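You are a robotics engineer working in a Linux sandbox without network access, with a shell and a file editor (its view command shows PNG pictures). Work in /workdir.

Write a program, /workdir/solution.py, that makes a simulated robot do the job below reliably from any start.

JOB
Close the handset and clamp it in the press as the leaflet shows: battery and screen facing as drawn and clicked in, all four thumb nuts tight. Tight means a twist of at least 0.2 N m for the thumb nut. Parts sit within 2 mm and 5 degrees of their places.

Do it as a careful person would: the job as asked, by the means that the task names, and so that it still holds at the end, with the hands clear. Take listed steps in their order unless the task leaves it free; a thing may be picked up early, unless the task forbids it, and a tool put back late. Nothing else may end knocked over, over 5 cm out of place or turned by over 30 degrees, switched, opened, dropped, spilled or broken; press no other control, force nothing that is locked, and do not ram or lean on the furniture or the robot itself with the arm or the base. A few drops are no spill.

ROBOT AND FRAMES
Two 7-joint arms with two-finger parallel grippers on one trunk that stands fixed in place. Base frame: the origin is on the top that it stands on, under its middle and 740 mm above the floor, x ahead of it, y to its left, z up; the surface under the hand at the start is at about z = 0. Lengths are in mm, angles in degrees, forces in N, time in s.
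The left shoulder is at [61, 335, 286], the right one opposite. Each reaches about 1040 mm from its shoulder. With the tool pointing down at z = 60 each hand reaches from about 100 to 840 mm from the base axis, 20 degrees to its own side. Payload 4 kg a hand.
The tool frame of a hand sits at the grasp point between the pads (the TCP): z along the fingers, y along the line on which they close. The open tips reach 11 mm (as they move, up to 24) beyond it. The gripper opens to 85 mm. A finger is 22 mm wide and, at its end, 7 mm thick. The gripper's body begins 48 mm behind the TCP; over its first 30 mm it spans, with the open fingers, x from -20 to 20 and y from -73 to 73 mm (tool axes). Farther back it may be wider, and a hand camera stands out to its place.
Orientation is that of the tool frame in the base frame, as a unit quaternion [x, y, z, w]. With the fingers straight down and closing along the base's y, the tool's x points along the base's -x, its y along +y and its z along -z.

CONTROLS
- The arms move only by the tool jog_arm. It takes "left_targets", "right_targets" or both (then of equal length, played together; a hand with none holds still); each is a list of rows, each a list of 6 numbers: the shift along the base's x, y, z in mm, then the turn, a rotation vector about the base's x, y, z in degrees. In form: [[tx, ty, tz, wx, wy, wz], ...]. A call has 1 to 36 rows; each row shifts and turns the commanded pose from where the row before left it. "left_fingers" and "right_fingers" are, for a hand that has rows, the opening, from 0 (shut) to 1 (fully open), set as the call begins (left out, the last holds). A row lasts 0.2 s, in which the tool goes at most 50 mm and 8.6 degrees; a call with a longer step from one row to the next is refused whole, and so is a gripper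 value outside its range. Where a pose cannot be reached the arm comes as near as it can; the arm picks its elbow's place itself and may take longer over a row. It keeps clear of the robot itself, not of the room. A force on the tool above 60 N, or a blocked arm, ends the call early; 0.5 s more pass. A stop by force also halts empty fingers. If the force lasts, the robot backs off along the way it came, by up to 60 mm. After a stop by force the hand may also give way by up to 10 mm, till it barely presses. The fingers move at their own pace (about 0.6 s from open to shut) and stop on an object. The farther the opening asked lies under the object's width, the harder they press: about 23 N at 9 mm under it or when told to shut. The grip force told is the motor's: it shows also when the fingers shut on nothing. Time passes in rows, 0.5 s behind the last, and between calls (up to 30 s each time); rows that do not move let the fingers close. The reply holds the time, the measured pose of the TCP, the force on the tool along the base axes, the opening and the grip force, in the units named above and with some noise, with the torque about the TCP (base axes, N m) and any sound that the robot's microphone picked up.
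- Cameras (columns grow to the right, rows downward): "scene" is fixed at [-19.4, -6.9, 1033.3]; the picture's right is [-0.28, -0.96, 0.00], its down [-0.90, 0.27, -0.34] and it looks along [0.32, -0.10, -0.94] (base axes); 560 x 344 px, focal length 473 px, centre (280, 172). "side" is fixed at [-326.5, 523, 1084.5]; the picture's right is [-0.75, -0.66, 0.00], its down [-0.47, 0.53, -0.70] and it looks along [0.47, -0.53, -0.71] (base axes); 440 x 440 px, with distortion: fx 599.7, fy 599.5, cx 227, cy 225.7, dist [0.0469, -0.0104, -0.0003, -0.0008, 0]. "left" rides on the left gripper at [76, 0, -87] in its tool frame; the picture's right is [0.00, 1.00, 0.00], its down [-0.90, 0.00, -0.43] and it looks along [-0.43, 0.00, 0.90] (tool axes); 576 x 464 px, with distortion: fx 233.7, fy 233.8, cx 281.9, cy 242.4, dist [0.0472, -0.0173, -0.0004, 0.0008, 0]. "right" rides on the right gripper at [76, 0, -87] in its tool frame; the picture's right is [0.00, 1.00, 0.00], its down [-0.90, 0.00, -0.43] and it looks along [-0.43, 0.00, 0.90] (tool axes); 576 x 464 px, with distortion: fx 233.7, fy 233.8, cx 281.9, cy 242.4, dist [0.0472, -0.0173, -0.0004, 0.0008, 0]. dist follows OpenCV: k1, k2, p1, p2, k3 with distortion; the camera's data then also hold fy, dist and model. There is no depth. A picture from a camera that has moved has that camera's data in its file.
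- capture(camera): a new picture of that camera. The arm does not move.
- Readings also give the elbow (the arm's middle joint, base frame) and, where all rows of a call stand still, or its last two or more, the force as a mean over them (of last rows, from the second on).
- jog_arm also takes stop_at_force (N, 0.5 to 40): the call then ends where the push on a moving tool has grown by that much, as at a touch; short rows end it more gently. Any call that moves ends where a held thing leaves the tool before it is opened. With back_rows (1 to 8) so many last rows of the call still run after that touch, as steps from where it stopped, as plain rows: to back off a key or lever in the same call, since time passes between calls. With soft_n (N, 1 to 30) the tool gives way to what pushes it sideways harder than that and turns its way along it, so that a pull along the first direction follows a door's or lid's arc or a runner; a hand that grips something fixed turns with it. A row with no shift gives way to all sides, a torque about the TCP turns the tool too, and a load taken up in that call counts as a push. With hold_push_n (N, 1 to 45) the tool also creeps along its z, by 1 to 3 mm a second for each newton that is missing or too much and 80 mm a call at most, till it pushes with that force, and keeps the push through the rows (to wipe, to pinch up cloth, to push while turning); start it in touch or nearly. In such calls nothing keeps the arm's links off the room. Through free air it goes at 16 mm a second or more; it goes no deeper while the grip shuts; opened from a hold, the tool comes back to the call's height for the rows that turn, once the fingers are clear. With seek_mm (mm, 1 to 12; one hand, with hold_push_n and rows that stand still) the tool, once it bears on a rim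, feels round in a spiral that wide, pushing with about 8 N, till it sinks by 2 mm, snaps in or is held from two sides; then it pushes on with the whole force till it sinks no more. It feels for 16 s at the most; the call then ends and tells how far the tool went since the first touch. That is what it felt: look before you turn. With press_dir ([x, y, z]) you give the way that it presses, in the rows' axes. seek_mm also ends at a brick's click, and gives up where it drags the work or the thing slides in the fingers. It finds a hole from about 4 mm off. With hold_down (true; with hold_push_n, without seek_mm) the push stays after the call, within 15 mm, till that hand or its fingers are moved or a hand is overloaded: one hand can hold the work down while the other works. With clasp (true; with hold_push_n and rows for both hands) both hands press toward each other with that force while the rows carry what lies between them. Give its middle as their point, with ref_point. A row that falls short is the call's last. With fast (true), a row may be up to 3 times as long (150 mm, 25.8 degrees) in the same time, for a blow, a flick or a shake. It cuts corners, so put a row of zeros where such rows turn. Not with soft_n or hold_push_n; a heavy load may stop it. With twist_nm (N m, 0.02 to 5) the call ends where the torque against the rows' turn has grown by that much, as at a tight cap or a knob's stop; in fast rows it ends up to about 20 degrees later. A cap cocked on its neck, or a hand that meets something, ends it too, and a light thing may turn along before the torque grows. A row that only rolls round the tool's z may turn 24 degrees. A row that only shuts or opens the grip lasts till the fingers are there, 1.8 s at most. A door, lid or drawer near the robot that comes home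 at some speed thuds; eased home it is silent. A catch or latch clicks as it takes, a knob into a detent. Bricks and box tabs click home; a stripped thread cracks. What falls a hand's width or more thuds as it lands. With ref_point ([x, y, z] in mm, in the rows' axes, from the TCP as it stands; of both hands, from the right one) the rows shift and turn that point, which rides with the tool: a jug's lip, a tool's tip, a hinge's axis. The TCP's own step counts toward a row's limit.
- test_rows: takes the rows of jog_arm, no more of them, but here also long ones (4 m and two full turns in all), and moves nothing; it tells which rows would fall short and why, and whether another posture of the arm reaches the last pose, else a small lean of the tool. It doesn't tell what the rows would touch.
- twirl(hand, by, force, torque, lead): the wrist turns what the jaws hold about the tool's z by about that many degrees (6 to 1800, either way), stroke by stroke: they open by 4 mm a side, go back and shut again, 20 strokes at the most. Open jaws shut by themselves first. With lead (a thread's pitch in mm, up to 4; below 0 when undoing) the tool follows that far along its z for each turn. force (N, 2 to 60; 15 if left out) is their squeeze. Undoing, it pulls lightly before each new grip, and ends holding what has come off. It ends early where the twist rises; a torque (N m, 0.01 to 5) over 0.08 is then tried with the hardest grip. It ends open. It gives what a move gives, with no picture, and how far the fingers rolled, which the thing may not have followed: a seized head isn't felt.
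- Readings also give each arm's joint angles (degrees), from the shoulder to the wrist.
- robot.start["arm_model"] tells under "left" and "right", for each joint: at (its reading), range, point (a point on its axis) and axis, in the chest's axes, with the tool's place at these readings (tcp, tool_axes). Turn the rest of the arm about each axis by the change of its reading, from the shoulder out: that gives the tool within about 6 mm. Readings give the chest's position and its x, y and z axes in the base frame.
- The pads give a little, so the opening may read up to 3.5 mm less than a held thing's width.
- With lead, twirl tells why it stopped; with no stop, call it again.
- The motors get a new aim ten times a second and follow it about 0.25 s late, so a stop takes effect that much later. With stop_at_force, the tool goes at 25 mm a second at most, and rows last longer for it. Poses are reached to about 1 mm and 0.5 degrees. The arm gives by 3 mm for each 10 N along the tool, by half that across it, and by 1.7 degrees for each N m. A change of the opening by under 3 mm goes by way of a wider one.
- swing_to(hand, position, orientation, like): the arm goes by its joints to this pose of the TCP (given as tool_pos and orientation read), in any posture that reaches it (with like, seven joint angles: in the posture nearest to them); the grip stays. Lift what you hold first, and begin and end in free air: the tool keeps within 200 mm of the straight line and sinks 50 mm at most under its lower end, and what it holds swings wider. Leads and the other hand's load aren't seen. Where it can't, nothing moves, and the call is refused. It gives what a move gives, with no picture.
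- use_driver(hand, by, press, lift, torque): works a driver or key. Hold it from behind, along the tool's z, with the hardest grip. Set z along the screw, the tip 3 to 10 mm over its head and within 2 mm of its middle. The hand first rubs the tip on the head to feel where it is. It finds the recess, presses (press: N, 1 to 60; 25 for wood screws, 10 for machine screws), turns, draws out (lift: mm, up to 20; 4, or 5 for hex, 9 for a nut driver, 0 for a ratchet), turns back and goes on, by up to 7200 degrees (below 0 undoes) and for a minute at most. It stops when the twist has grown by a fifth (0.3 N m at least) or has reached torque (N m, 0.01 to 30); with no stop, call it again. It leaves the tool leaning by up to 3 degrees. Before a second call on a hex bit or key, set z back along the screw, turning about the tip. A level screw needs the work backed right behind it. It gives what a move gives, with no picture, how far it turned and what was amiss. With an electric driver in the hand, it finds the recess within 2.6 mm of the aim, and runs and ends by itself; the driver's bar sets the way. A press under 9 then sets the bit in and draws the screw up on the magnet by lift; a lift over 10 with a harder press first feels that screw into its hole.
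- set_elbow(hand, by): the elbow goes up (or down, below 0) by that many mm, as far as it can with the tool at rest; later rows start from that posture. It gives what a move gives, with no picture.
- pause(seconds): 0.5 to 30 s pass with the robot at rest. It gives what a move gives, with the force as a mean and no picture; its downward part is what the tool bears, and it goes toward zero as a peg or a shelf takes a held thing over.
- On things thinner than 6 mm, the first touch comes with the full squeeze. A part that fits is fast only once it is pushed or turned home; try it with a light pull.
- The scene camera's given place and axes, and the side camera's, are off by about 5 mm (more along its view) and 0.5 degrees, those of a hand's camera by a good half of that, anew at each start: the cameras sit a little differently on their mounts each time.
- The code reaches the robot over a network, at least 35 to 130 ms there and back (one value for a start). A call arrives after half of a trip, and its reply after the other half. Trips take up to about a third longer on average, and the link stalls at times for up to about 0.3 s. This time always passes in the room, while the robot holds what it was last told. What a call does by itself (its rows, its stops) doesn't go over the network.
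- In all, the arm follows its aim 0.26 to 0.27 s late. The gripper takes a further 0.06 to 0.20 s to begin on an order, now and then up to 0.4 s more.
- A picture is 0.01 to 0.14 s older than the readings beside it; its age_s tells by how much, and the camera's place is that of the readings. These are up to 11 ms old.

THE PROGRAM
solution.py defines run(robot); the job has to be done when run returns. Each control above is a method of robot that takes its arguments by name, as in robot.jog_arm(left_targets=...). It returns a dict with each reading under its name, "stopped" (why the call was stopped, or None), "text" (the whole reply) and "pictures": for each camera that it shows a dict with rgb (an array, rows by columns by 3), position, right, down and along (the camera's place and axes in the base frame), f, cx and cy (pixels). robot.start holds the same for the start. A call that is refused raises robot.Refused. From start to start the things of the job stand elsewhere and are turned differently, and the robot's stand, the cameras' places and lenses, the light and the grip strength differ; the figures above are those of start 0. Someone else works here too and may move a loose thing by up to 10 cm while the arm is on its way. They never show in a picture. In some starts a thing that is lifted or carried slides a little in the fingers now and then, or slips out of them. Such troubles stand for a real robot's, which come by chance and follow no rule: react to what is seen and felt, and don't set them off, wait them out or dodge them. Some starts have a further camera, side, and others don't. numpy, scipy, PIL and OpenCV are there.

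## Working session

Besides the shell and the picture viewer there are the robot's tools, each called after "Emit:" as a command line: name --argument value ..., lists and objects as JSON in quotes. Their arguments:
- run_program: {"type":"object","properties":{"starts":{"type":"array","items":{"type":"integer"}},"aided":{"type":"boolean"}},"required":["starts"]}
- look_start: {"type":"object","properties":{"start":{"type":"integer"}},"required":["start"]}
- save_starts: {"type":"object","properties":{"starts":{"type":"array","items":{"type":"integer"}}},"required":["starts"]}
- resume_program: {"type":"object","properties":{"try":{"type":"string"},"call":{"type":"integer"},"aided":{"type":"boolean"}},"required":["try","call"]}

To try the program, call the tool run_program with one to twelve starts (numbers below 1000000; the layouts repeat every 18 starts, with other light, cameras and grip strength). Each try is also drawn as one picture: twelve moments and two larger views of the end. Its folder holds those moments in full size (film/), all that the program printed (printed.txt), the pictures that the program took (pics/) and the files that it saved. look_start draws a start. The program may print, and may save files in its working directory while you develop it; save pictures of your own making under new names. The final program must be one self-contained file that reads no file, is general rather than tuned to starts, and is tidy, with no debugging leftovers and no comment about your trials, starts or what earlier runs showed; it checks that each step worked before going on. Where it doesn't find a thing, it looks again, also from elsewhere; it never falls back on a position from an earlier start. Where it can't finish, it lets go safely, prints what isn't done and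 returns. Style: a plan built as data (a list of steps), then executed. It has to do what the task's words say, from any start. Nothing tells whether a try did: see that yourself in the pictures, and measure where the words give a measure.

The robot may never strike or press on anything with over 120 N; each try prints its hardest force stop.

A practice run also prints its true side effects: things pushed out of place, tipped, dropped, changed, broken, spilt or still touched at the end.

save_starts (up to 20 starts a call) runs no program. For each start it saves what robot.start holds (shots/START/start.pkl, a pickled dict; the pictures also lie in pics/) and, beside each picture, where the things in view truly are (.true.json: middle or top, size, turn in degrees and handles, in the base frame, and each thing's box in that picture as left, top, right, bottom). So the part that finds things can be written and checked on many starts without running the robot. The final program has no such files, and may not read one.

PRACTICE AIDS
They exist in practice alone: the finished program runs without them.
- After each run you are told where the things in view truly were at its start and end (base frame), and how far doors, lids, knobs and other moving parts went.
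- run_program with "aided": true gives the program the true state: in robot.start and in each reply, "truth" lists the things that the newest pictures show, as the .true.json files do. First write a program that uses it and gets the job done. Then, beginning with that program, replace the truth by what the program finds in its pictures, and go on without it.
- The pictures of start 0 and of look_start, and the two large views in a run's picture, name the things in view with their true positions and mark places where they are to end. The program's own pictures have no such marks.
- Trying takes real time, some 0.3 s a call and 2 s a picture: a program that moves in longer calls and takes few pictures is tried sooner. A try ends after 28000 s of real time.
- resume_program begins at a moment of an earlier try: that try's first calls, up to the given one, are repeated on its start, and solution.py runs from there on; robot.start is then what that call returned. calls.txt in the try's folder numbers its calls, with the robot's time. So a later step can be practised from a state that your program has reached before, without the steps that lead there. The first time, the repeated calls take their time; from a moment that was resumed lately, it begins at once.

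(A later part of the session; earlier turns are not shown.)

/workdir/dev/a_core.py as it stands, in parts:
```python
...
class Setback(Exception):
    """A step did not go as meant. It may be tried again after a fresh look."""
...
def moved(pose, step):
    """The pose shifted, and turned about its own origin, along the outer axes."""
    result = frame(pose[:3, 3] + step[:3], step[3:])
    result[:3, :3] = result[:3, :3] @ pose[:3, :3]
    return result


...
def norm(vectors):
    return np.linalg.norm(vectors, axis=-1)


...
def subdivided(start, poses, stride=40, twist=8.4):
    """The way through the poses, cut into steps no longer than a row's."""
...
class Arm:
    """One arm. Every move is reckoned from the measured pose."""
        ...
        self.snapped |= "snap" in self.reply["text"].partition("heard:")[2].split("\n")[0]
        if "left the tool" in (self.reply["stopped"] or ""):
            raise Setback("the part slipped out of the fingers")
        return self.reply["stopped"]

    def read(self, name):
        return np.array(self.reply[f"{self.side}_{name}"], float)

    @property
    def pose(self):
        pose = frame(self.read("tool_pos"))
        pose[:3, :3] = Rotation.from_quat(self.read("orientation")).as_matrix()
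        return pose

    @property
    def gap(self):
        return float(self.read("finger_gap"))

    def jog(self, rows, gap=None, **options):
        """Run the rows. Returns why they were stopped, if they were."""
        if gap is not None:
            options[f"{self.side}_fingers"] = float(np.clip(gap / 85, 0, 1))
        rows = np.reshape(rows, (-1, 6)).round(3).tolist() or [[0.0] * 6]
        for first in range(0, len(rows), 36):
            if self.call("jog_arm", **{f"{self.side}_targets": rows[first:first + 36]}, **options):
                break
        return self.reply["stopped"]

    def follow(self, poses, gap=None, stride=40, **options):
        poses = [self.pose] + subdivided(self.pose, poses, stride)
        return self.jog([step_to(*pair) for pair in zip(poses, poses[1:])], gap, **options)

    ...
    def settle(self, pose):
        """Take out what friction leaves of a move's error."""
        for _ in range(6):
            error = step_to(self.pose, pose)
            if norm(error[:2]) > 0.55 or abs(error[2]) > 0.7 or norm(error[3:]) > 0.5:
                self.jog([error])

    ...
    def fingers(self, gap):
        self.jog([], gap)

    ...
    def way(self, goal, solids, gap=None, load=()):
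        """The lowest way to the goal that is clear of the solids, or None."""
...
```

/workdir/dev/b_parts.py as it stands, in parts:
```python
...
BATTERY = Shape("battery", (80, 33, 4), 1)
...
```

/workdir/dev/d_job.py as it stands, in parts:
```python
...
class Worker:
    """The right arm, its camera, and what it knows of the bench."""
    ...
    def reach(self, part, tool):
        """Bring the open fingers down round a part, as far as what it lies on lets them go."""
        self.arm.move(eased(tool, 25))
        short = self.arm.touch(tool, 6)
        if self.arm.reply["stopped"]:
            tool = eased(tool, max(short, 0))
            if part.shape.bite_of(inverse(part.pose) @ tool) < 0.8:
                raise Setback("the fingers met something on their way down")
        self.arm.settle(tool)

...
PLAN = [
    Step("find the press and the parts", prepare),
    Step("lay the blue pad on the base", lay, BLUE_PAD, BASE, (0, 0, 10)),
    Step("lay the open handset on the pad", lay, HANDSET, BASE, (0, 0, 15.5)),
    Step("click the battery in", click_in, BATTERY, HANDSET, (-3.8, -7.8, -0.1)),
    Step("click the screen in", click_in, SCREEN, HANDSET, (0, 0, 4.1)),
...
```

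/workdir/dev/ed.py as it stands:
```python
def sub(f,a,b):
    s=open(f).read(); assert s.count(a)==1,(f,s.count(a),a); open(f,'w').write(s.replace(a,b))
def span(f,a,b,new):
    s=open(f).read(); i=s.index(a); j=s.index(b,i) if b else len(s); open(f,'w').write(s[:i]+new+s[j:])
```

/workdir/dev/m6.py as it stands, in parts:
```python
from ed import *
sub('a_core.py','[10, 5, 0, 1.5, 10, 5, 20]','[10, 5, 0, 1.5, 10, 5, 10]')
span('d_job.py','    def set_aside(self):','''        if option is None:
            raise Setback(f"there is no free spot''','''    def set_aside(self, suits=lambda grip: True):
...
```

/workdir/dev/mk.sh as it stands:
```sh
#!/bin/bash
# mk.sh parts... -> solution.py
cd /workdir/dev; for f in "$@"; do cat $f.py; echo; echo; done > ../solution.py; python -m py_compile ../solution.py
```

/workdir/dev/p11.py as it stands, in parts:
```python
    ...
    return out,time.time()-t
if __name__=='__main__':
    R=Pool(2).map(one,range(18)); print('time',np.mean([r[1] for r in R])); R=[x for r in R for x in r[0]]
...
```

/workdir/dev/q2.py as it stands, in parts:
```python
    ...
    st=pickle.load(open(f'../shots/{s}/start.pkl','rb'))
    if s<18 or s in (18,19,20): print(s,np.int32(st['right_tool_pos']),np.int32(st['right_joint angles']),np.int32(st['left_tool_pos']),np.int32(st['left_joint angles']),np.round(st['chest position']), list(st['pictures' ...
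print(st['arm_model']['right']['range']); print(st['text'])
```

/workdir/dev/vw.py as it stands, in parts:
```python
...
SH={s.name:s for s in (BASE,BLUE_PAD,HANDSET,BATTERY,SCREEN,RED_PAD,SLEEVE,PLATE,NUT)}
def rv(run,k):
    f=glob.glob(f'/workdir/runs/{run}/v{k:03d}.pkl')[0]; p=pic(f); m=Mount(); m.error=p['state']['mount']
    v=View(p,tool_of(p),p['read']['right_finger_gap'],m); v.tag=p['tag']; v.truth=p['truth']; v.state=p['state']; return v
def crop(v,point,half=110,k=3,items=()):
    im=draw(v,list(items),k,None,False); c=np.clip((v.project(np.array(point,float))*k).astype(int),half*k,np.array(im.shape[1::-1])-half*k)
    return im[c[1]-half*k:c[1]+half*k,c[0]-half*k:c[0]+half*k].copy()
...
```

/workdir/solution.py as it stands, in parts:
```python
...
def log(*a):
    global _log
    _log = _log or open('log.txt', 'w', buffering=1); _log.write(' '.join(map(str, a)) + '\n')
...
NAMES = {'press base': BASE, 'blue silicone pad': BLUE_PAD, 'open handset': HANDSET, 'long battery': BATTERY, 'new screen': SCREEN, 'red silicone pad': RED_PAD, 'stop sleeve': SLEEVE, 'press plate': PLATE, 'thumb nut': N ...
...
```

```bash
cd /workdir/dev; cp ../solution.py sol038.py; cat > m7.py <<'E'
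from ed import *
sub('a_core.py','''    def jog(self, rows''','''    @property
    def bears(self):
        """Whether the hand is pressing on something."""
        return norm(self.read("contact_force")) > 4

    def jog(self, rows''')
sub('a_core.py','''            if norm(error[:2]) > 0.55 or abs(error[2]) > 0.7 or norm(error[3:]) > 0.5:
''','''            if not self.bears and (norm(error[:2]) > 0.55 or abs(error[2]) > 0.7 or norm(error[3:]) > 0.5):
''')
sub('d_job.py','''        if self.arm.reply["stopped"]:
            tool = eased''','''        if self.arm.reply["stopped"] or self.arm.bears:
            tool = eased''')
E
PYTHONPATH=. python m7.py
cat > drop.py <<'E'
# ---- development: let go of each part once, somewhere on its way to the press
DROP = __SHAPES__
LAST = __LAST__
ATTEMPTS = 4
del PLAN[LAST:]
_travel = Arm.travel
def travel(arm, goal, solids, gap=None, load=()):
    w = SPY.worker
    if w and w.held and w.held.shape in DROP and w.setbacks == 0 and SPY.tag.startswith('bring'):
        rng = np.random.default_rng(int(abs(arm.pose[:3, 3]).sum() * 1000))
        path = subdivided(arm.pose, arm.way(goal, solids, gap, load), 10)
        k = int(len(path) * min(1, rng.uniform(0.15, 1.1))); k = max(1, min(k, len(path)))
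        at = moved(path[k - 1], np.r_[0, 0, 0, rng.normal(0, 6, 2), 0])
        arm.follow(path[:k][3::4] + [at]); width = w.held.shape.width
        arm.follow([path[min(k + 5, len(path) - 1)], path[min(k + 5, len(path) - 1)]], gap=width + 8); arm.fingers(width - 6)
        log('DROPPED', w.held.shape.name, 'at', at[:3, 3] - w.base.position * [1, 1, 0])
        raise Setback('test drop')
    return _travel(arm, goal, solids, gap, load)
Arm.travel = travel
_check = Worker.check_press
def check_press(w):
    _check(w)
    if w.fell_at is not None and SPY.truth:
        for t in SPY.truth:
            if NAMES.get(t['name']) is STEP.shape and not (STEP.shape.bore and norm(np.array(t['centre'][:2]) - w.fell_at[:2]) > 100 and not t.get('tilt')): log('LANDED', t['name'], np.array(t['centre']) - w.base.position * [1, 1, 0], 'tilt', t.get('tilt'), 'yaw', t['yaw'])
Worker.check_press = check_press
_carry2 = carry_out
def carry_out(worker, step):
    global STEP
    STEP = step
    return _carry2(worker, step)
_print = lambda *a: None
E
sed 's/__SHAPES__/(BLUE_PAD, HANDSET, BATTERY, SCREEN, RED_PAD)/; s/__LAST__/6/' drop.py > drop1.py; ./mk.sh a_core b_parts c_see d_job dbg truth spy drop1; for s in 42 46 53; do grep -A12 "^@ survey" ../runs/038_start$s/log.txt | grep "^@    " | tail -4 | cut -c1-70; done
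```

```text
@    sleeve [ 49.  -52.4   9.5] slope 0 score 0.87 n3
@    sleeve [ 412.5 -373.    14.5] slope 0 score 0.86 n6
@    sleeve [ 158.7 -103.7    9.5] slope 0 score 0.86 n7
@    sleeve [ 336.1 -256.    23.5] slope 0 score 0.85 n8 cpu 80.9
@    thumb nut [ 352.6 -336.1   12.5] slope 0 score 0.59 n6
@    sleeve [160.2 -56.7   9.5] slope 0 score 0.85 n9
@    sleeve [191.7 -93.8   9.5] slope 0 score 0.80 n11
@    thumb nut [123.5  35.    7.5] slope 0 score 0.68 n7 cpu 24.9
@    thumb nut [ 483.9 -184.4   12.5] slope 0 score 0.80 n5
@    thumb nut [ 286.5 -267.4   12.5] slope 0 score 0.69 n7
@    thumb nut [ 197.2 -187.9    9.5] slope 24 score 0.70 n6
@    thumb nut [ 110.9 -192.2    7.5] slope 0 score 0.60 n4 cpu 22.2
```

Emit:
run_program --starts '[0,1,2,3,4,5,6,7,8,10,13,14]' --aided true

```text
start 0: the program ran to its end; ended at 591 s after 353 calls; force stops 0; side effects: none; picture: runs/039_start0/film.png
truly, at the start (base frame, mm): press base middle [345.0, -105.0, 25.0], turned -90.0 degrees; blue silicone pad middle [278.0, 20.0, 16.0], turned -87.0 degrees; red silicone pad middle [420.0, 118.0, 17.0], turned -87.0 degrees; open handset middle [425.0, 28.0, 17.0], turned -87.0 degrees; press plate middle [403.0, -300.0, 22.0], turned -99.0 degrees; stop sleeve middle [262.0, -195.0, 15.0], turned -117.0 degrees; stop sleeve middle [194.0, -283.0, 7.0], turned 82.0 degrees; stop sleeve middle [286.0, -304.0, 15.0], turned 47.0 degrees; stop sleeve middle [447.0, -417.0, 10.0], turned -161.0 degrees; long battery middle [342.0, 188.0, 16.0], turned -87.0 degrees; new screen middle [273.0, 110.0, 16.0], turned -87.0 degrees; thumb nut middle [225.0, -401.0, 13.0], turned 144.0 degrees; thumb nut middle [106.0, -137.0, 8.0],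 turned -44.0 degrees; thumb nut middle [169.0, -84.0, 8.0], turned 9.0 degrees; thumb nut middle [147.0, -311.0, 8.0], turned 63.0 degrees; leaflet middle [614.0, -105.0, 133.0], turned -90.0 degrees
truly, at the end (base frame, mm): press base middle [345.0, -105.0, 25.0], turned -90.0 degrees; blue silicone pad middle [345.0, -105.0, 18.0], turned -90.0 degrees; red silicone pad middle [420.0, 118.0, 17.0], turned -87.0 degrees; open handset middle [345.0, -105.0, 23.0], turned -90.0 degrees; press plate middle [403.0, -300.0, 22.0], turned -99.0 degrees; stop sleeve middle [262.0, -195.0, 15.0], turned -117.0 degrees; stop sleeve middle [194.0, -283.0, 7.0], turned 82.0 degrees; stop sleeve middle [286.0, -304.0, 15.0], turned 47.0 degrees; stop sleeve middle [447.0, -417.0, 10.0], turned -161.0 degrees; long battery middle [345.0, -15.0, 10.0], turned -79.0 degrees; new screen middle [273.0, 110.0, 16.0], turned -87.0 degrees; thumb nut middle [225.0, -401.0, 13.0], turned 144.0 degrees; thumb nut middle [106.0, -137.0, 8.0], turned -44.0 degrees; thumb nut middle [169.0, -84.0, 8.0], turned 9.0 degrees; thumb nut middle [147.0, -311.0, 8.0], turned 63.0 degrees; grey cloth tray middle [350.0, -640.0, 15.0], turned -90.0 degrees

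start 1: the program ran to its end; ended at 774 s after 397 calls; force stops 0; side effects: none; picture: runs/039_start1/film.png
truly, at the start (base frame, mm): press base middle [295.0, -155.0, 25.0], turned -90.0 degrees; blue silicone pad middle [140.0, -22.0, 16.0], turned -89.0 degrees; red silicone pad middle [285.0, 70.0, 17.0], turned -89.0 degrees; open handset middle [287.0, -20.0, 17.0], turned -89.0 degrees; press plate middle [357.0, -336.0, 22.0], turned -109.0 degrees; stop sleeve middle [129.0, -162.0, 10.0], turned 15.0 degrees; stop sleeve middle [221.0, -403.0, 15.0], turned 93.0 degrees; stop sleeve middle [3.0, -433.0, 10.0], turned -37.0 degrees; stop sleeve middle [80.0, -445.0, 10.0], turned -30.0 degrees; long battery middle [210.0, 144.0, 16.0], turned -89.0 degrees; new screen middle [138.0, 68.0, 16.0], turned -89.0 degrees; thumb nut middle [196.0, -306.0, 13.0], turned 46.0 degrees; thumb nut middle [119.0, -200.0, 8.0], turned 176.0 degrees; thumb nut middle [417.0, -179.0, 8.0], turned -142.0 degrees; thumb nut middle [364.0, -465.0, 8.0], turned 108.0 degrees; leaflet middle [564.0, -155.0, 133.0], turned -90.0 degrees
truly, at the end (base frame, mm): press base middle [295.0, -155.0, 25.0], turned -90.0 degrees; blue silicone pad middle [241.0, -90.0, 27.0], turned -79.0 degrees; red silicone pad middle [285.0, 70.0, 17.0], turned -89.0 degrees; open handset middle [287.0, -20.0, 17.0], turned -89.0 degrees; press plate middle [357.0, -336.0, 22.0], turned -109.0 degrees; stop sleeve middle [129.0, -162.0, 10.0], turned 15.0 degrees; stop sleeve middle [221.0, -403.0, 15.0], turned 93.0 degrees; stop sleeve middle [3.0, -433.0, 10.0], turned -37.0 degrees; stop sleeve middle [80.0, -445.0, 10.0], turned -30.0 degrees; long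 battery middle [210.0, 144.0, 16.0], turned -89.0 degrees; new screen middle [138.0, 68.0, 16.0], turned -89.0 degrees; thumb nut middle [196.0, -306.0, 13.0], turned 46.0 degrees; thumb nut middle [119.0, -200.0, 8.0], turned 176.0 degrees; thumb nut middle [417.0, -179.0, 8.0], turned -142.0 degrees; thumb nut middle [364.0, -465.0, 8.0], turned 108.0 degrees; grey cloth tray middle [300.0, -690.0, 15.0], turned -90.0 degrees

start 2: the program ran to its end; ended at 708 s after 417 calls; force stops 0; side effects: none; picture: runs/039_start2/film.png
truly, at the start (base frame, mm): press base middle [345.0, -105.0, 25.0], turned -90.0 degrees; blue silicone pad middle [280.0, 15.0, 16.0], turned -90.0 degrees; red silicone pad middle [427.0, 105.0, 17.0], turned -90.0 degrees; open handset middle [427.0, 15.0, 17.0], turned -90.0 degrees; press plate middle [423.0, -290.0, 22.0], turned -90.0 degrees; stop sleeve middle [465.0, -101.0, 10.0], turned -85.0 degrees; stop sleeve middle [345.0, -384.0, 15.0], turned -23.0 degrees; stop sleeve middle [188.0, -134.0, 10.0], turned 162.0 degrees; stop sleeve middle [231.0, -89.0, 10.0], turned 86.0 degrees; long battery middle [353.0, 180.0, 16.0], turned -90.0 degrees; new screen middle [280.0, 105.0, 16.0], turned -90.0 degrees; thumb nut middle [152.0, -236.0, 8.0], turned 83.0 degrees; thumb nut middle [117.0, -103.0, 8.0], turned -161.0 degrees; thumb nut middle [185.0, -82.0, 8.0], turned 17.0 degrees; thumb nut middle [240.0, -293.0, 13.0], turned -108.0 degrees; leaflet middle [614.0, -105.0, 133.0], turned -90.0 degrees
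truly, at the end (base frame, mm): press base middle [345.0, -105.0, 25.0], turned -90.0 degrees; blue silicone pad middle [345.0, -105.0, 18.0], turned -90.0 degrees; red silicone pad middle [427.0, 105.0, 17.0], turned -90.0 degrees; open handset middle [345.0, -104.0, 23.0], turned -90.0 degrees; press plate middle [423.0, -290.0, 22.0], turned -90.0 degrees; stop sleeve middle [465.0, -101.0, 10.0], turned -85.0 degrees; stop sleeve middle [345.0, -384.0, 15.0], turned -23.0 degrees; stop sleeve middle [188.0, -134.0, 10.0], turned 162.0 degrees; stop sleeve middle [231.0, -89.0, 10.0], turned 86.0 degrees; long battery middle [342.0, -102.0, 26.0], turned -91.0 degrees; new screen middle [345.0, -105.0, 30.0], turned -90.0 degrees; thumb nut middle [152.0, -236.0, 8.0], turned 83.0 degrees; thumb nut middle [117.0, -103.0, 8.0], turned -161.0 degrees; thumb nut middle [185.0, -82.0, 8.0], turned 17.0 degrees; thumb nut middle [240.0, -293.0, 13.0], turned -108.0 degrees; grey cloth tray middle [350.0, -640.0, 15.0], turned -90.0 degrees

start 3: the program ran to its end; ended at 659 s after 382 calls; force stops 0; side effects: none; picture: runs/039_start3/film.png
truly, at the start (base frame, mm): press base middle [345.0, -105.0, 25.0], turned -90.0 degrees; blue silicone pad middle [280.0, 15.0, 16.0], turned -90.0 degrees; red silicone pad middle [427.0, 105.0, 17.0], turned -90.0 degrees; open handset middle [427.0, 15.0, 17.0], turned -90.0 degrees; press plate middle [423.0, -290.0, 22.0], turned -90.0 degrees; stop sleeve middle [309.0, -389.0, 15.0], turned -144.0 degrees; stop sleeve middle [194.0, -69.0, 10.0], turned 126.0 degrees; stop sleeve middle [108.0, -162.0, 10.0], turned 37.0 degrees; stop sleeve middle [155.0, -233.0, 10.0], turned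 50.0 degrees; long battery middle [353.0, 180.0, 16.0], turned -90.0 degrees; new screen middle [280.0, 105.0, 16.0], turned -90.0 degrees; thumb nut middle [136.0, -87.0, 8.0], turned 127.0 degrees; thumb nut middle [481.0, -135.0, 8.0], turned -51.0 degrees; thumb nut middle [265.0, -414.0, 10.0], turned 17.0 degrees; thumb nut middle [90.0, -207.0, 8.0], turned 116.0 degrees; leaflet middle [614.0, -105.0, 133.0], turned -90.0 degrees
truly, at the end (base frame, mm): press base middle [345.0, -105.0, 25.0], turned -90.0 degrees; blue silicone pad middle [345.0, -104.0, 18.0], turned -90.0 degrees; red silicone pad middle [427.0, 105.0, 17.0], turned -90.0 degrees; open handset middle [345.0, -101.0, 30.0], turned -90.0 degrees; press plate middle [423.0, -290.0, 22.0], turned -90.0 degrees; stop sleeve middle [309.0, -389.0, 15.0], turned -144.0 degrees; stop sleeve middle [194.0, -69.0, 10.0], turned 126.0 degrees; stop sleeve middle [108.0, -162.0, 10.0], turned 37.0 degrees; stop sleeve middle [155.0, -233.0, 10.0], turned 50.0 degrees; long battery middle [343.0, -53.0, 18.0], turned -96.0 degrees; new screen middle [280.0, 105.0, 16.0], turned -90.0 degrees; thumb nut middle [136.0, -87.0, 8.0], turned 127.0 degrees; thumb nut middle [481.0, -135.0, 8.0], turned -51.0 degrees; thumb nut middle [265.0, -414.0, 10.0], turned 17.0 degrees; thumb nut middle [90.0, -207.0, 8.0], turned 116.0 degrees; grey cloth tray middle [350.0, -640.0, 15.0], turned -90.0 degrees

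start 4: the program ran to its end; ended at 513 s after 270 calls; force stops 0; side effects: none; picture: runs/039_start4/film.png
truly, at the start (base frame, mm): press base middle [345.0, -105.0, 25.0], turned -90.0 degrees; blue silicone pad middle [239.0, 31.0, 16.0], turned -89.0 degrees; red silicone pad middle [384.0, 123.0, 17.0], turned -89.0 degrees; open handset middle [386.0, 33.0, 17.0], turned -89.0 degrees; press plate middle [423.0, -290.0, 22.0], turned -90.0 degrees; stop sleeve middle [187.0, -47.0, 10.0], turned -109.0 degrees; stop sleeve middle [218.0, -87.0, 10.0], turned -148.0 degrees; stop sleeve middle [184.0, -322.0, 10.0], turned 92.0 degrees; stop sleeve middle [114.0, -391.0, 10.0], turned -77.0 degrees; long battery middle [309.0, 197.0, 16.0], turned -89.0 degrees; new screen middle [237.0, 121.0, 16.0], turned -89.0 degrees; thumb nut middle [304.0, -343.0, 13.0], turned -162.0 degrees; thumb nut middle [101.0, -176.0, 8.0], turned -21.0 degrees; thumb nut middle [296.0, -284.0, 13.0], turned -8.0 degrees; thumb nut middle [110.0, -115.0, 8.0], turned -92.0 degrees; parts board middle [353.0, -295.0, 3.0], turned -90.0 degrees
truly, at the end (base frame, mm): press base middle [345.0, -105.0, 25.0], turned -90.0 degrees; blue silicone pad middle [264.0, -7.0, 11.0], turned -86.0 degrees; red silicone pad middle [384.0, 123.0, 17.0], turned -89.0 degrees; open handset middle [391.0, 35.0, 17.0], turned -87.0 degrees; press plate middle [423.0, -290.0, 22.0], turned -90.0 degrees; stop sleeve middle [187.0, -47.0, 10.0], turned -109.0 degrees; stop sleeve middle [218.0, -87.0, 10.0], turned -148.0 degrees; stop sleeve middle [184.0, -322.0, 10.0], turned 92.0 degrees; stop sleeve middle [114.0, -391.0, 10.0], turned -77.0 degrees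; long battery middle [309.0, 197.0, 16.0], turned -89.0 degrees; new screen middle [237.0, 121.0, 16.0], turned -89.0 degrees; thumb nut middle [304.0, -343.0, 13.0], turned -162.0 degrees; thumb nut middle [101.0, -176.0, 8.0], turned -21.0 degrees; thumb nut middle [296.0, -284.0, 13.0], turned -8.0 degrees; thumb nut middle [110.0, -115.0, 8.0], turned -92.0 degrees; grey cloth tray middle [350.0, -640.0, 15.0], turned -90.0 degrees

start 5: the program ran to its end; ended at 805 s after 503 calls; force stops 0; side effects: none; picture: runs/039_start5/film.png
truly, at the start (base frame, mm): press base middle [295.0, -55.0, 25.0], turned -90.0 degrees; blue silicone pad middle [226.0, 69.0, 16.0], turned -88.0 degrees; red silicone pad middle [371.0, 163.0, 17.0], turned -88.0 degrees; open handset middle [373.0, 73.0, 17.0], turned -88.0 degrees; press plate middle [373.0, -240.0, 22.0], turned -90.0 degrees; stop sleeve middle [98.0, -16.0, 10.0], turned -14.0 degrees; stop sleeve middle [408.0, -85.0, 10.0], turned -61.0 degrees; stop sleeve middle [161.0, -13.0, 10.0], turned -117.0 degrees; stop sleeve middle [195.0, -273.0, 15.0], turned 61.0 degrees; long battery middle [295.0, 236.0, 16.0], turned -88.0 degrees; new screen middle [224.0, 159.0, 16.0], turned -88.0 degrees; thumb nut middle [21.0, -216.0, 8.0], turned -57.0 degrees; thumb nut middle [109.0, -118.0, 8.0], turned 86.0 degrees; thumb nut middle [109.0, -239.0, 8.0], turned -14.0 degrees; thumb nut middle [252.0, -253.0, 13.0], turned 84.0 degrees; leaflet middle [564.0, -55.0, 133.0], turned -90.0 degrees
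truly, at the end (base frame, mm): press base middle [295.0, -55.0, 25.0], turned -90.0 degrees; blue silicone pad middle [295.0, -55.0, 18.0], turned -90.0 degrees; red silicone pad middle [371.0, 163.0, 17.0], turned -88.0 degrees; open handset middle [337.0, 11.0, 27.0], turned -89.0 degrees; press plate middle [373.0, -240.0, 22.0], turned -90.0 degrees; stop sleeve middle [98.0, -16.0, 10.0], turned -14.0 degrees; stop sleeve middle [408.0, -85.0, 10.0], turned -61.0 degrees; stop sleeve middle [161.0, -13.0, 10.0], turned -117.0 degrees; stop sleeve middle [195.0, -273.0, 15.0], turned 61.0 degrees; long battery middle [295.0, 236.0, 16.0], turned -88.0 degrees; new screen middle [224.0, 159.0, 16.0], turned -88.0 degrees; thumb nut middle [21.0, -216.0, 8.0], turned -57.0 degrees; thumb nut middle [109.0, -118.0, 8.0], turned 86.0 degrees; thumb nut middle [109.0, -239.0, 8.0], turned -14.0 degrees; thumb nut middle [252.0, -253.0, 13.0], turned 84.0 degrees; grey cloth tray middle [300.0, -590.0, 15.0], turned -90.0 degrees

start 6: the program ran to its end; ended at 880 s after 496 calls; force stops 0; side effects: none; picture: runs/039_start6/film.png
truly, at the start (base frame, mm): press base middle [295.0, -105.0, 25.0], turned -90.0 degrees; blue silicone pad middle [230.0, 15.0, 16.0], turned -90.0 degrees; red silicone pad middle [377.0, 105.0, 17.0], turned -90.0 degrees; open handset middle [377.0, 15.0, 17.0], turned -90.0 degrees; press plate middle [373.0, -290.0, 22.0], turned -90.0 degrees; stop sleeve middle [50.0, -52.0, 10.0], turned 142.0 degrees; stop sleeve middle [412.0, -373.0, 15.0], turned -28.0 degrees; stop sleeve middle [159.0, -103.0, 10.0], turned 167.0 degrees; stop sleeve middle [327.0, -387.0, 15.0], turned -56.0 degrees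; long battery middle [303.0, 180.0, 16.0], turned -90.0 degrees; new screen middle [230.0, 105.0, 16.0], turned -90.0 degrees; thumb nut middle [109.0, -201.0, 8.0], turned -159.0 degrees; thumb nut middle [83.0, -132.0, 8.0], turned -138.0 degrees; thumb nut middle [193.0, -237.0, 13.0], turned -34.0 degrees; thumb nut middle [118.0, -48.0, 8.0], turned 135.0 degrees; leaflet middle [567.0, -108.0, 133.0], turned -90.0 degrees
truly, at the end (base frame, mm): press base middle [295.0, -105.0, 25.0], turned -90.0 degrees; blue silicone pad middle [295.0, -105.0, 18.0], turned -90.0 degrees; red silicone pad middle [377.0, 105.0, 17.0], turned -90.0 degrees; open handset middle [314.0, -83.0, 38.0], turned -91.0 degrees; press plate middle [373.0, -290.0, 22.0], turned -90.0 degrees; stop sleeve middle [50.0, -52.0, 10.0], turned 142.0 degrees; stop sleeve middle [412.0, -373.0, 15.0], turned -28.0 degrees; stop sleeve middle [159.0, -103.0, 10.0], turned 167.0 degrees; stop sleeve middle [327.0, -387.0, 15.0], turned -56.0 degrees; long battery middle [303.0, 180.0, 16.0], turned -90.0 degrees; new screen middle [230.0, 105.0, 16.0], turned -90.0 degrees; thumb nut middle [109.0, -201.0, 8.0], turned -159.0 degrees; thumb nut middle [83.0, -132.0, 8.0], turned -138.0 degrees; thumb nut middle [193.0, -237.0, 13.0], turned -34.0 degrees; thumb nut middle [118.0, -48.0, 8.0], turned 135.0 degrees; grey cloth tray middle [300.0, -640.0, 15.0], turned -90.0 degrees

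start 7: the program ran to its end; ended at 796 s after 465 calls; force stops 0; side effects: none; picture: runs/039_start7/film.png
truly, at the start (base frame, mm): press base middle [345.0, -405.0, 25.0], turned -90.0 degrees; blue silicone pad middle [266.0, -274.0, 16.0], turned -89.0 degrees; red silicone pad middle [412.0, -183.0, 17.0], turned -89.0 degrees; open handset middle [413.0, -273.0, 17.0], turned -89.0 degrees; press plate middle [423.0, -590.0, 22.0], turned -90.0 degrees; stop sleeve middle [465.0, -383.0, 10.0], turned 91.0 degrees; stop sleeve middle [149.0, -615.0, 10.0], turned 27.0 degrees; stop sleeve middle [179.0, -344.0, 10.0], turned -5.0 degrees; stop sleeve middle [392.0, -683.0, 15.0], turned 116.0 degrees; long battery middle [337.0, -109.0, 16.0], turned -89.0 degrees; new screen middle [265.0, -184.0, 16.0], turned -89.0 degrees; thumb nut middle [86.0, -688.0, 8.0], turned -174.0 degrees; thumb nut middle [222.0, -673.0, 13.0], turned 114.0 degrees; thumb nut middle [293.0, -560.0, 13.0], turned 94.0 degrees; thumb nut middle [177.0, -459.0, 8.0], turned 25.0 degrees; red scrap tray middle [365.0, 20.0, 15.0], turned -90.0 degrees
truly, at the end (base frame, mm): press base middle [344.0, -404.0, 25.0], turned -91.0 degrees; blue silicone pad middle [345.0, -404.0, 18.0], turned -91.0 degrees; red silicone pad middle [412.0, -183.0, 17.0], turned -89.0 degrees; open handset middle [381.0, -336.0, 26.0], turned -87.0 degrees; press plate middle [423.0, -590.0, 22.0], turned -90.0 degrees; stop sleeve middle [465.0, -383.0, 10.0], turned 91.0 degrees; stop sleeve middle [149.0, -615.0, 10.0], turned 27.0 degrees; stop sleeve middle [179.0, -344.0, 10.0], turned -5.0 degrees; stop sleeve middle [392.0, -683.0, 15.0], turned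 116.0 degrees; long battery middle [337.0, -109.0, 16.0], turned -89.0 degrees; new screen middle [265.0, -184.0, 16.0], turned -89.0 degrees; thumb nut middle [86.0, -688.0, 8.0], turned -174.0 degrees; thumb nut middle [222.0, -673.0, 13.0], turned 114.0 degrees; thumb nut middle [293.0, -560.0, 13.0], turned 94.0 degrees; thumb nut middle [177.0, -459.0, 8.0], turned 25.0 degrees; parts board middle [353.0, -595.0, 3.0], turned -90.0 degrees

start 8: the program ran to its end; ended at 697 s after 426 calls; force stops 0; side effects: none; picture: runs/039_start8/film.png
truly, at the start (base frame, mm): press base middle [345.0, -55.0, 25.0], turned -90.0 degrees; blue silicone pad middle [253.0, 91.0, 16.0], turned -93.0 degrees; red silicone pad middle [405.0, 173.0, 17.0], turned -93.0 degrees; open handset middle [400.0, 83.0, 17.0], turned -93.0 degrees; press plate middle [370.0, -206.0, 22.0], turned 77.0 degrees; stop sleeve middle [98.0, -241.0, 10.0], turned -19.0 degrees; stop sleeve middle [367.0, -329.0, 15.0], turned -114.0 degrees; stop sleeve middle [145.0, -186.0, 10.0], turned -32.0 degrees; stop sleeve middle [108.0, -198.0, 10.0], turned -123.0 degrees; long battery middle [336.0, 252.0, 16.0], turned -93.0 degrees; new screen middle [259.0, 181.0, 16.0], turned -93.0 degrees; thumb nut middle [485.0, -133.0, 13.0], turned 114.0 degrees; thumb nut middle [260.0, -244.0, 13.0], turned -174.0 degrees; thumb nut middle [480.0, -9.0, 8.0], turned 100.0 degrees; thumb nut middle [171.0, -93.0, 8.0], turned 27.0 degrees; parts board middle [331.0, 159.0, 7.0], turned -93.0 degrees
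truly, at the end (base frame, mm): press base middle [345.0, -55.0, 25.0], turned -90.0 degrees; blue silicone pad middle [345.0, -55.0, 18.0], turned -90.0 degrees; red silicone pad middle [405.0, 173.0, 17.0], turned -93.0 degrees; open handset middle [371.0, 19.0, 24.0], turned -93.0 degrees; press plate middle [370.0, -206.0, 22.0], turned 77.0 degrees; stop sleeve middle [98.0, -241.0, 10.0], turned -19.0 degrees; stop sleeve middle [367.0, -329.0, 15.0], turned -114.0 degrees; stop sleeve middle [145.0, -186.0, 10.0], turned -32.0 degrees; stop sleeve middle [108.0, -198.0, 10.0], turned -123.0 degrees; long battery middle [336.0, 252.0, 16.0], turned -93.0 degrees; new screen middle [259.0, 181.0, 16.0], turned -93.0 degrees; thumb nut middle [485.0, -133.0, 13.0], turned 114.0 degrees; thumb nut middle [260.0, -244.0, 13.0], turned -174.0 degrees; thumb nut middle [480.0, -9.0, 8.0], turned 100.0 degrees; thumb nut middle [171.0, -93.0, 8.0], turned 27.0 degrees; grey cloth tray middle [350.0, -590.0, 15.0], turned -90.0 degrees

start 10: the program ran to its end; ended at 498 s after 268 calls; force stops 0; side effects: none; picture: runs/039_start10/film.png
truly, at the start (base frame, mm): press base middle [345.0, -55.0, 25.0], turned -90.0 degrees; blue silicone pad middle [280.0, 65.0, 16.0], turned -90.0 degrees; red silicone pad middle [427.0, 155.0, 17.0], turned -90.0 degrees; open handset middle [427.0, 65.0, 17.0], turned -90.0 degrees; press plate middle [423.0, -240.0, 22.0], turned -90.0 degrees; stop sleeve middle [268.0, -214.0, 15.0], turned -164.0 degrees; stop sleeve middle [193.0, -94.0, 10.0], turned 41.0 degrees; stop sleeve middle [161.0, -57.0, 10.0], turned -142.0 degrees; stop sleeve middle [304.0, -260.0, 15.0], turned 113.0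 degrees; long battery middle [353.0, 230.0, 16.0], turned -90.0 degrees; new screen middle [280.0, 155.0, 16.0], turned -90.0 degrees; thumb nut middle [475.0, -58.0, 8.0], turned 71.0 degrees; thumb nut middle [119.0, 39.0, 8.0], turned 62.0 degrees; thumb nut middle [256.0, -154.0, 13.0], turned 88.0 degrees; thumb nut middle [353.0, -336.0, 13.0], turned -125.0 degrees; leaflet middle [614.0, -55.0, 133.0], turned -90.0 degrees
truly, at the end (base frame, mm): press base middle [345.0, -55.0, 25.0], turned -90.0 degrees; blue silicone pad middle [345.0, -51.0, 27.0], turned -90.0 degrees; red silicone pad middle [427.0, 155.0, 17.0], turned -90.0 degrees; open handset middle [427.0, 65.0, 17.0], turned -90.0 degrees; press plate middle [423.0, -240.0, 22.0], turned -90.0 degrees; stop sleeve middle [268.0, -214.0, 15.0], turned -164.0 degrees; stop sleeve middle [193.0, -94.0, 10.0], turned 41.0 degrees; stop sleeve middle [161.0, -57.0, 10.0], turned -142.0 degrees; stop sleeve middle [304.0, -260.0, 15.0], turned 113.0 degrees; long battery middle [353.0, 230.0, 16.0], turned -90.0 degrees; new screen middle [280.0, 155.0, 16.0], turned -90.0 degrees; thumb nut middle [475.0, -58.0, 8.0], turned 71.0 degrees; thumb nut middle [119.0, 39.0, 8.0], turned 62.0 degrees; thumb nut middle [256.0, -154.0, 13.0], turned 88.0 degrees; thumb nut middle [353.0, -336.0, 13.0], turned -125.0 degrees; grey cloth tray middle [350.0, -590.0, 15.0], turned -90.0 degrees

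start 13: the program ran to its end; ended at 439 s after 245 calls; force stops 0; side effects: none; picture: runs/039_start13/film.png
truly, at the start (base frame, mm): press base middle [295.0, -55.0, 25.0], turned -90.0 degrees; blue silicone pad middle [230.0, 65.0, 16.0], turned -90.0 degrees; red silicone pad middle [377.0, 155.0, 17.0], turned -90.0 degrees; open handset middle [377.0, 65.0, 17.0], turned -90.0 degrees; press plate middle [361.0, -313.0, 22.0], turned 8.0 degrees; stop sleeve middle [105.0, -164.0, 10.0], turned 103.0 degrees; stop sleeve middle [209.0, -183.0, 15.0], turned 42.0 degrees; stop sleeve middle [114.0, -128.0, 10.0], turned 147.0 degrees; stop sleeve middle [296.0, -156.0, 15.0], turned 108.0 degrees; long battery middle [303.0, 230.0, 16.0], turned -90.0 degrees; new screen middle [230.0, 155.0, 16.0], turned -90.0 degrees; thumb nut middle [88.0, -46.0, 8.0], turned 47.0 degrees; thumb nut middle [257.0, -195.0, 13.0], turned -73.0 degrees; thumb nut middle [159.0, -85.0, 8.0], turned -46.0 degrees; thumb nut middle [232.0, -284.0, 13.0], turned -155.0 degrees; leaflet middle [567.0, -71.0, 133.0], turned -90.0 degrees
truly, at the end (base frame, mm): press base middle [295.0, -55.0, 25.0], turned -90.0 degrees; blue silicone pad middle [261.0, 14.0, 29.0], turned -91.0 degrees; red silicone pad middle [377.0, 155.0, 17.0], turned -90.0 degrees; open handset middle [377.0, 65.0, 17.0], turned -90.0 degrees; press plate middle [361.0, -313.0, 22.0], turned 8.0 degrees; stop sleeve middle [105.0, -164.0, 10.0], turned 103.0 degrees; stop sleeve middle [209.0, -183.0, 15.0], turned 42.0 degrees; stop sleeve middle [114.0, -128.0, 10.0], turned 147.0 degrees; stop sleeve middle [296.0, -156.0, 15.0], turned 108.0 degrees; long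 battery middle [303.0, 230.0, 16.0], turned -90.0 degrees; new screen middle [230.0, 155.0, 16.0], turned -90.0 degrees; thumb nut middle [88.0, -46.0, 8.0], turned 47.0 degrees; thumb nut middle [257.0, -195.0, 13.0], turned -73.0 degrees; thumb nut middle [159.0, -85.0, 8.0], turned -46.0 degrees; thumb nut middle [232.0, -284.0, 13.0], turned -155.0 degrees; grey cloth tray middle [300.0, -590.0, 15.0], turned -90.0 degrees

start 14: the program ran to its end; ended at 786 s after 427 calls; force stops 0; side effects: none; picture: runs/039_start14/film.png
truly, at the start (base frame, mm): press base middle [345.0, -105.0, 25.0], turned -90.0 degrees; blue silicone pad middle [274.0, 23.0, 16.0], turned -91.0 degrees; red silicone pad middle [422.0, 112.0, 17.0], turned -91.0 degrees; open handset middle [421.0, 22.0, 17.0], turned -91.0 degrees; press plate middle [389.0, -300.0, 22.0], turned 0.0 degrees; stop sleeve middle [218.0, -109.0, 10.0], turned 7.0 degrees; stop sleeve middle [106.0, -206.0, 10.0], turned 140.0 degrees; stop sleeve middle [98.0, -138.0, 10.0], turned 26.0 degrees; stop sleeve middle [204.0, -389.0, 15.0], turned -121.0 degrees; long battery middle [348.0, 188.0, 16.0], turned -91.0 degrees; new screen middle [275.0, 113.0, 16.0], turned -91.0 degrees; thumb nut middle [228.0, -252.0, 13.0], turned 11.0 degrees; thumb nut middle [127.0, -44.0, 8.0], turned 53.0 degrees; thumb nut middle [139.0, -132.0, 8.0], turned -26.0 degrees; thumb nut middle [298.0, -337.0, 13.0], turned -140.0 degrees; parts board middle [347.0, 95.0, 7.0], turned -91.0 degrees
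truly, at the end (base frame, mm): press base middle [345.0, -105.0, 25.0], turned -90.0 degrees; blue silicone pad middle [345.0, -104.0, 18.0], turned -90.0 degrees; red silicone pad middle [422.0, 112.0, 17.0], turned -91.0 degrees; open handset middle [366.0, -70.0, 43.0], turned -95.0 degrees; press plate middle [389.0, -300.0, 22.0], turned 0.0 degrees; stop sleeve middle [218.0, -109.0, 10.0], turned 7.0 degrees; stop sleeve middle [106.0, -206.0, 10.0], turned 140.0 degrees; stop sleeve middle [98.0, -138.0, 10.0], turned 26.0 degrees; stop sleeve middle [204.0, -389.0, 15.0], turned -121.0 degrees; long battery middle [348.0, 188.0, 16.0], turned -91.0 degrees; new screen middle [275.0, 113.0, 16.0], turned -91.0 degrees; thumb nut middle [228.0, -252.0, 13.0], turned 11.0 degrees; thumb nut middle [127.0, -44.0, 8.0], turned 53.0 degrees; thumb nut middle [139.0, -132.0, 8.0], turned -26.0 degrees; thumb nut middle [298.0, -337.0, 13.0], turned -140.0 degrees; grey cloth tray middle [350.0, -640.0, 15.0], turned -90.0 degrees
```

```bash
cd /workdir/dev; for s in 0 1 2 3 4 5 6 7 8 10 13 14; do echo "-- $s"; grep -E "^(LANDED|PRINT|DROPPED)" ../runs/039_start$s/log.txt | grep -v "test drop\|Not done\|^DROPPED" | sed -E 's/^PRINT [^:]*: /   ! /; s/ silicone//; s/LANDED //; s/  +([-0-9])/ \1/g' | uniq | cut -c1-80; done
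```

```text
-- 0
blue pad [ 0. -0.3 18. ] tilt 0 yaw -90.0
open handset [67. 95.7 13. ] tilt 17 yaw -92.0
long battery [ 0. 89.7 10. ] tilt 20 yaw -79.0
   ! the fingers met something on their way down
long battery [ 0. 89.7 10. ] tilt 20 yaw -79.0
   ! the battery is not where it was seen
long battery [ 0. 89.7 10. ] tilt 20 yaw -79.0
   ! no battery is to be seen within reach
long battery [ 0. 89.7 10. ] tilt 20 yaw -79.0
-- 1
blue pad [-54.5 65.1 27. ] tilt 62 yaw -79.0
   ! the blue pad is not where it was seen
blue pad [-54.5 65.1 27. ] tilt 62 yaw -79.0
   ! no blue pad is to be seen within reach
blue pad [-54.5 65.1 27. ] tilt 62 yaw -79.0
   ! no blue pad is to be seen within reach
blue pad [-54.5 65.1 27. ] tilt 62 yaw -79.0
-- 2
blue pad [-51.7 91.1 17. ] tilt 2 yaw -90.0
open handset [60.3 94.1 17. ] tilt 7 yaw -91.0
long battery [-1.7 -2.9 26. ] tilt 1 yaw -89.0
new screen [-3.7 5.1 34. ] tilt 8 yaw -90.0
   ! the screen did not click in
new screen [ 0.3 0.1 30. ] tilt 3 yaw -90.0
   ! the screen did not click in
new screen [ 0.3 0.1 30. ] tilt 3 yaw -90.0
   ! the screen did not click in
new screen [ 0.3 0.1 30. ] tilt 3 yaw -90.0
-- 3
blue pad [-47.3 87.2 17. ] tilt 2 yaw -90.0
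open handset [-0.3 4.2 30. ] tilt 13 yaw -91.0
long battery [-2.3 52.2 18. ] tilt 0 yaw -96.0
   ! no battery is to be seen within reach
long battery [-2.3 52.2 18. ] tilt 0 yaw -96.0
   ! no battery is to be seen within reach
long battery [-2.3 52.2 18. ] tilt 0 yaw -96.0
   ! no battery is to be seen within reach
long battery [-2.3 52.2 18. ] tilt 0 yaw -96.0
-- 4
blue pad [-81.3 98. 11. ] tilt 19 yaw -86.0
   ! no blue pad is to be seen within reach
blue pad [-81.3 98. 11. ] tilt 19 yaw -86.0
   ! no blue pad is to be seen within reach
blue pad [-81.3 98. 11. ] tilt 19 yaw -86.0
   ! no blue pad is to be seen within reach
blue pad [-81.3 98. 11. ] tilt 19 yaw -86.0
-- 5
blue pad [-4.6 1.5 35. ] tilt 19 yaw -90.0
open handset [41.4 65.5 27. ] tilt 62 yaw -89.0
   ! no open handset is to be seen within reach
open handset [41.4 65.5 27. ] tilt 62 yaw -89.0
   ! no open handset is to be seen within reach
open handset [41.4 65.5 27. ] tilt 62 yaw -89.0
   ! no open handset is to be seen within reach
open handset [41.4 65.5 27. ] tilt 62 yaw -89.0
-- 6
blue pad [-26. 45.2 42. ] tilt 23 yaw -85.0
open handset [19. 22.2 38. ] tilt 33 yaw -91.0
   ! no open handset is to be seen within reach
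open handset [19. 22.2 38. ] tilt 33 yaw -91.0
   ! no open handset is to be seen within reach
open handset [19. 22.2 38. ] tilt 33 yaw -91.0
   ! no open handset is to be seen within reach
open handset [19. 22.2 38. ] tilt 33 yaw -91.0
-- 7
blue pad [-6.1 10.5 30. ] tilt 20 yaw -90.0
open handset [35.9 68.5 26. ] tilt 58 yaw -87.0
   ! no open handset is to be seen within reach
open handset [35.9 68.5 26. ] tilt 58 yaw -87.0
   ! no open handset is to be seen within reach
open handset [35.9 68.5 26. ] tilt 58 yaw -87.0
   ! no open handset is to be seen within reach
open handset [35.9 68.5 26. ] tilt 58 yaw -87.0
-- 8
blue pad [-8. 9.8 30. ] tilt 19 yaw -90.0
open handset [25. 73.8 24. ] tilt 48 yaw -93.0
   ! the fingers met something on their way down
open handset [25. 73.8 24. ] tilt 48 yaw -93.0
   ! the open handset is not where it was seen
open handset [25. 73.8 24. ] tilt 48 yaw -93.0
   ! the open handset is not where it was seen
open handset [25. 73.8 24. ] tilt 48 yaw -93.0
-- 10
blue pad [-0.6 3.2 27. ] tilt 17 yaw -90.0
   ! no blue pad is to be seen within reach
blue pad [-0.6 3.2 27. ] tilt 17 yaw -90.0
   ! no blue pad is to be seen within reach
blue pad [-0.6 3.2 27. ] tilt 17 yaw -90.0
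   ! no blue pad is to be seen within reach
blue pad [-0.6 3.2 27. ] tilt 17 yaw -90.0
-- 13
blue pad [-33.6 68.9 29. ] tilt 52 yaw -91.0
   ! the fingers met something on their way down
blue pad [-33.6 68.9 29. ] tilt 52 yaw -91.0
   ! the fingers met something on their way down
blue pad [-33.6 68.9 29. ] tilt 52 yaw -91.0
   ! the fingers met something on their way down
blue pad [-33.6 68.9 29. ] tilt 52 yaw -91.0
-- 14
blue pad [ 3.2 -0.4 26. ] tilt 8 yaw -90.0
open handset [21.2 34.6 43. ] tilt 18 yaw -95.0
   ! the open handset is not where it was seen
open handset [21.2 34.6 43. ] tilt 18 yaw -95.0
   ! the open handset is not where it was seen
open handset [21.2 34.6 43. ] tilt 18 yaw -95.0
   ! no open handset is to be seen within reach
open handset [21.2 34.6 43. ] tilt 18 yaw -95.0
```

```bash
cd /workdir/dev; cat > falls.py <<'E'
import sys,re; sys.path.insert(0,'/workdir/dev')
from vw import *
def falls(pattern='039_start*'):
    """(run, shape, true centre, tilt, yaw, indices of the survey's pictures, where the hand was)"""
    out=[]
    for d in sorted(glob.glob('/workdir/runs/'+pattern),key=lambda d:int(d.split('start')[1])):
        run=d.split('/')[-1]; L=open(d+'/log.txt').read().split('DROPPED')[1:]
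        for block in L:
            name=block.split(' at')[0].strip(); block=block.split('\n===')[0]
            ks=[int(k) for k in re.findall(r'capture v(\d+) survey',block.split('@ survey')[0])]; k0=int(re.search(r'capture v(\d+)',block)[1])
            p=pic(f'{d}/v{k0:03d}.pkl'); T=[t for t in p['truth'] if NAMES.get(t['name']) is SH[name]]
            if T: out.append((run,SH[name],np.array(T[0]['centre']),T[0].get('tilt',0),T[0]['yaw']+90,ks,k0,np.array(p['read']['right_tool_pos'])))
    return out
if __name__=='__main__':
    ims=[]
    for run,sh,c,tilt,yaw,ks,k0,at in falls():
        if ks and (tilt>15 or sh is BATTERY):
            im=cv2.resize(crop(rv(run,ks[0]),c,100,2),(320,320),interpolation=cv2.INTER_AREA); cv2.putText(im,f'{run[9:]} t{tilt}',(5,20),0,.7,(0,255,255),2); ims.append(im)
    ims=(ims+[ims[0]*0]*16)[:16]; cv2.imwrite('a.png',np.vstack([np.hstack(ims[i:i+4]) for i in range(0,16,4)]))
E
python falls.py
```

```text
(no output)
```

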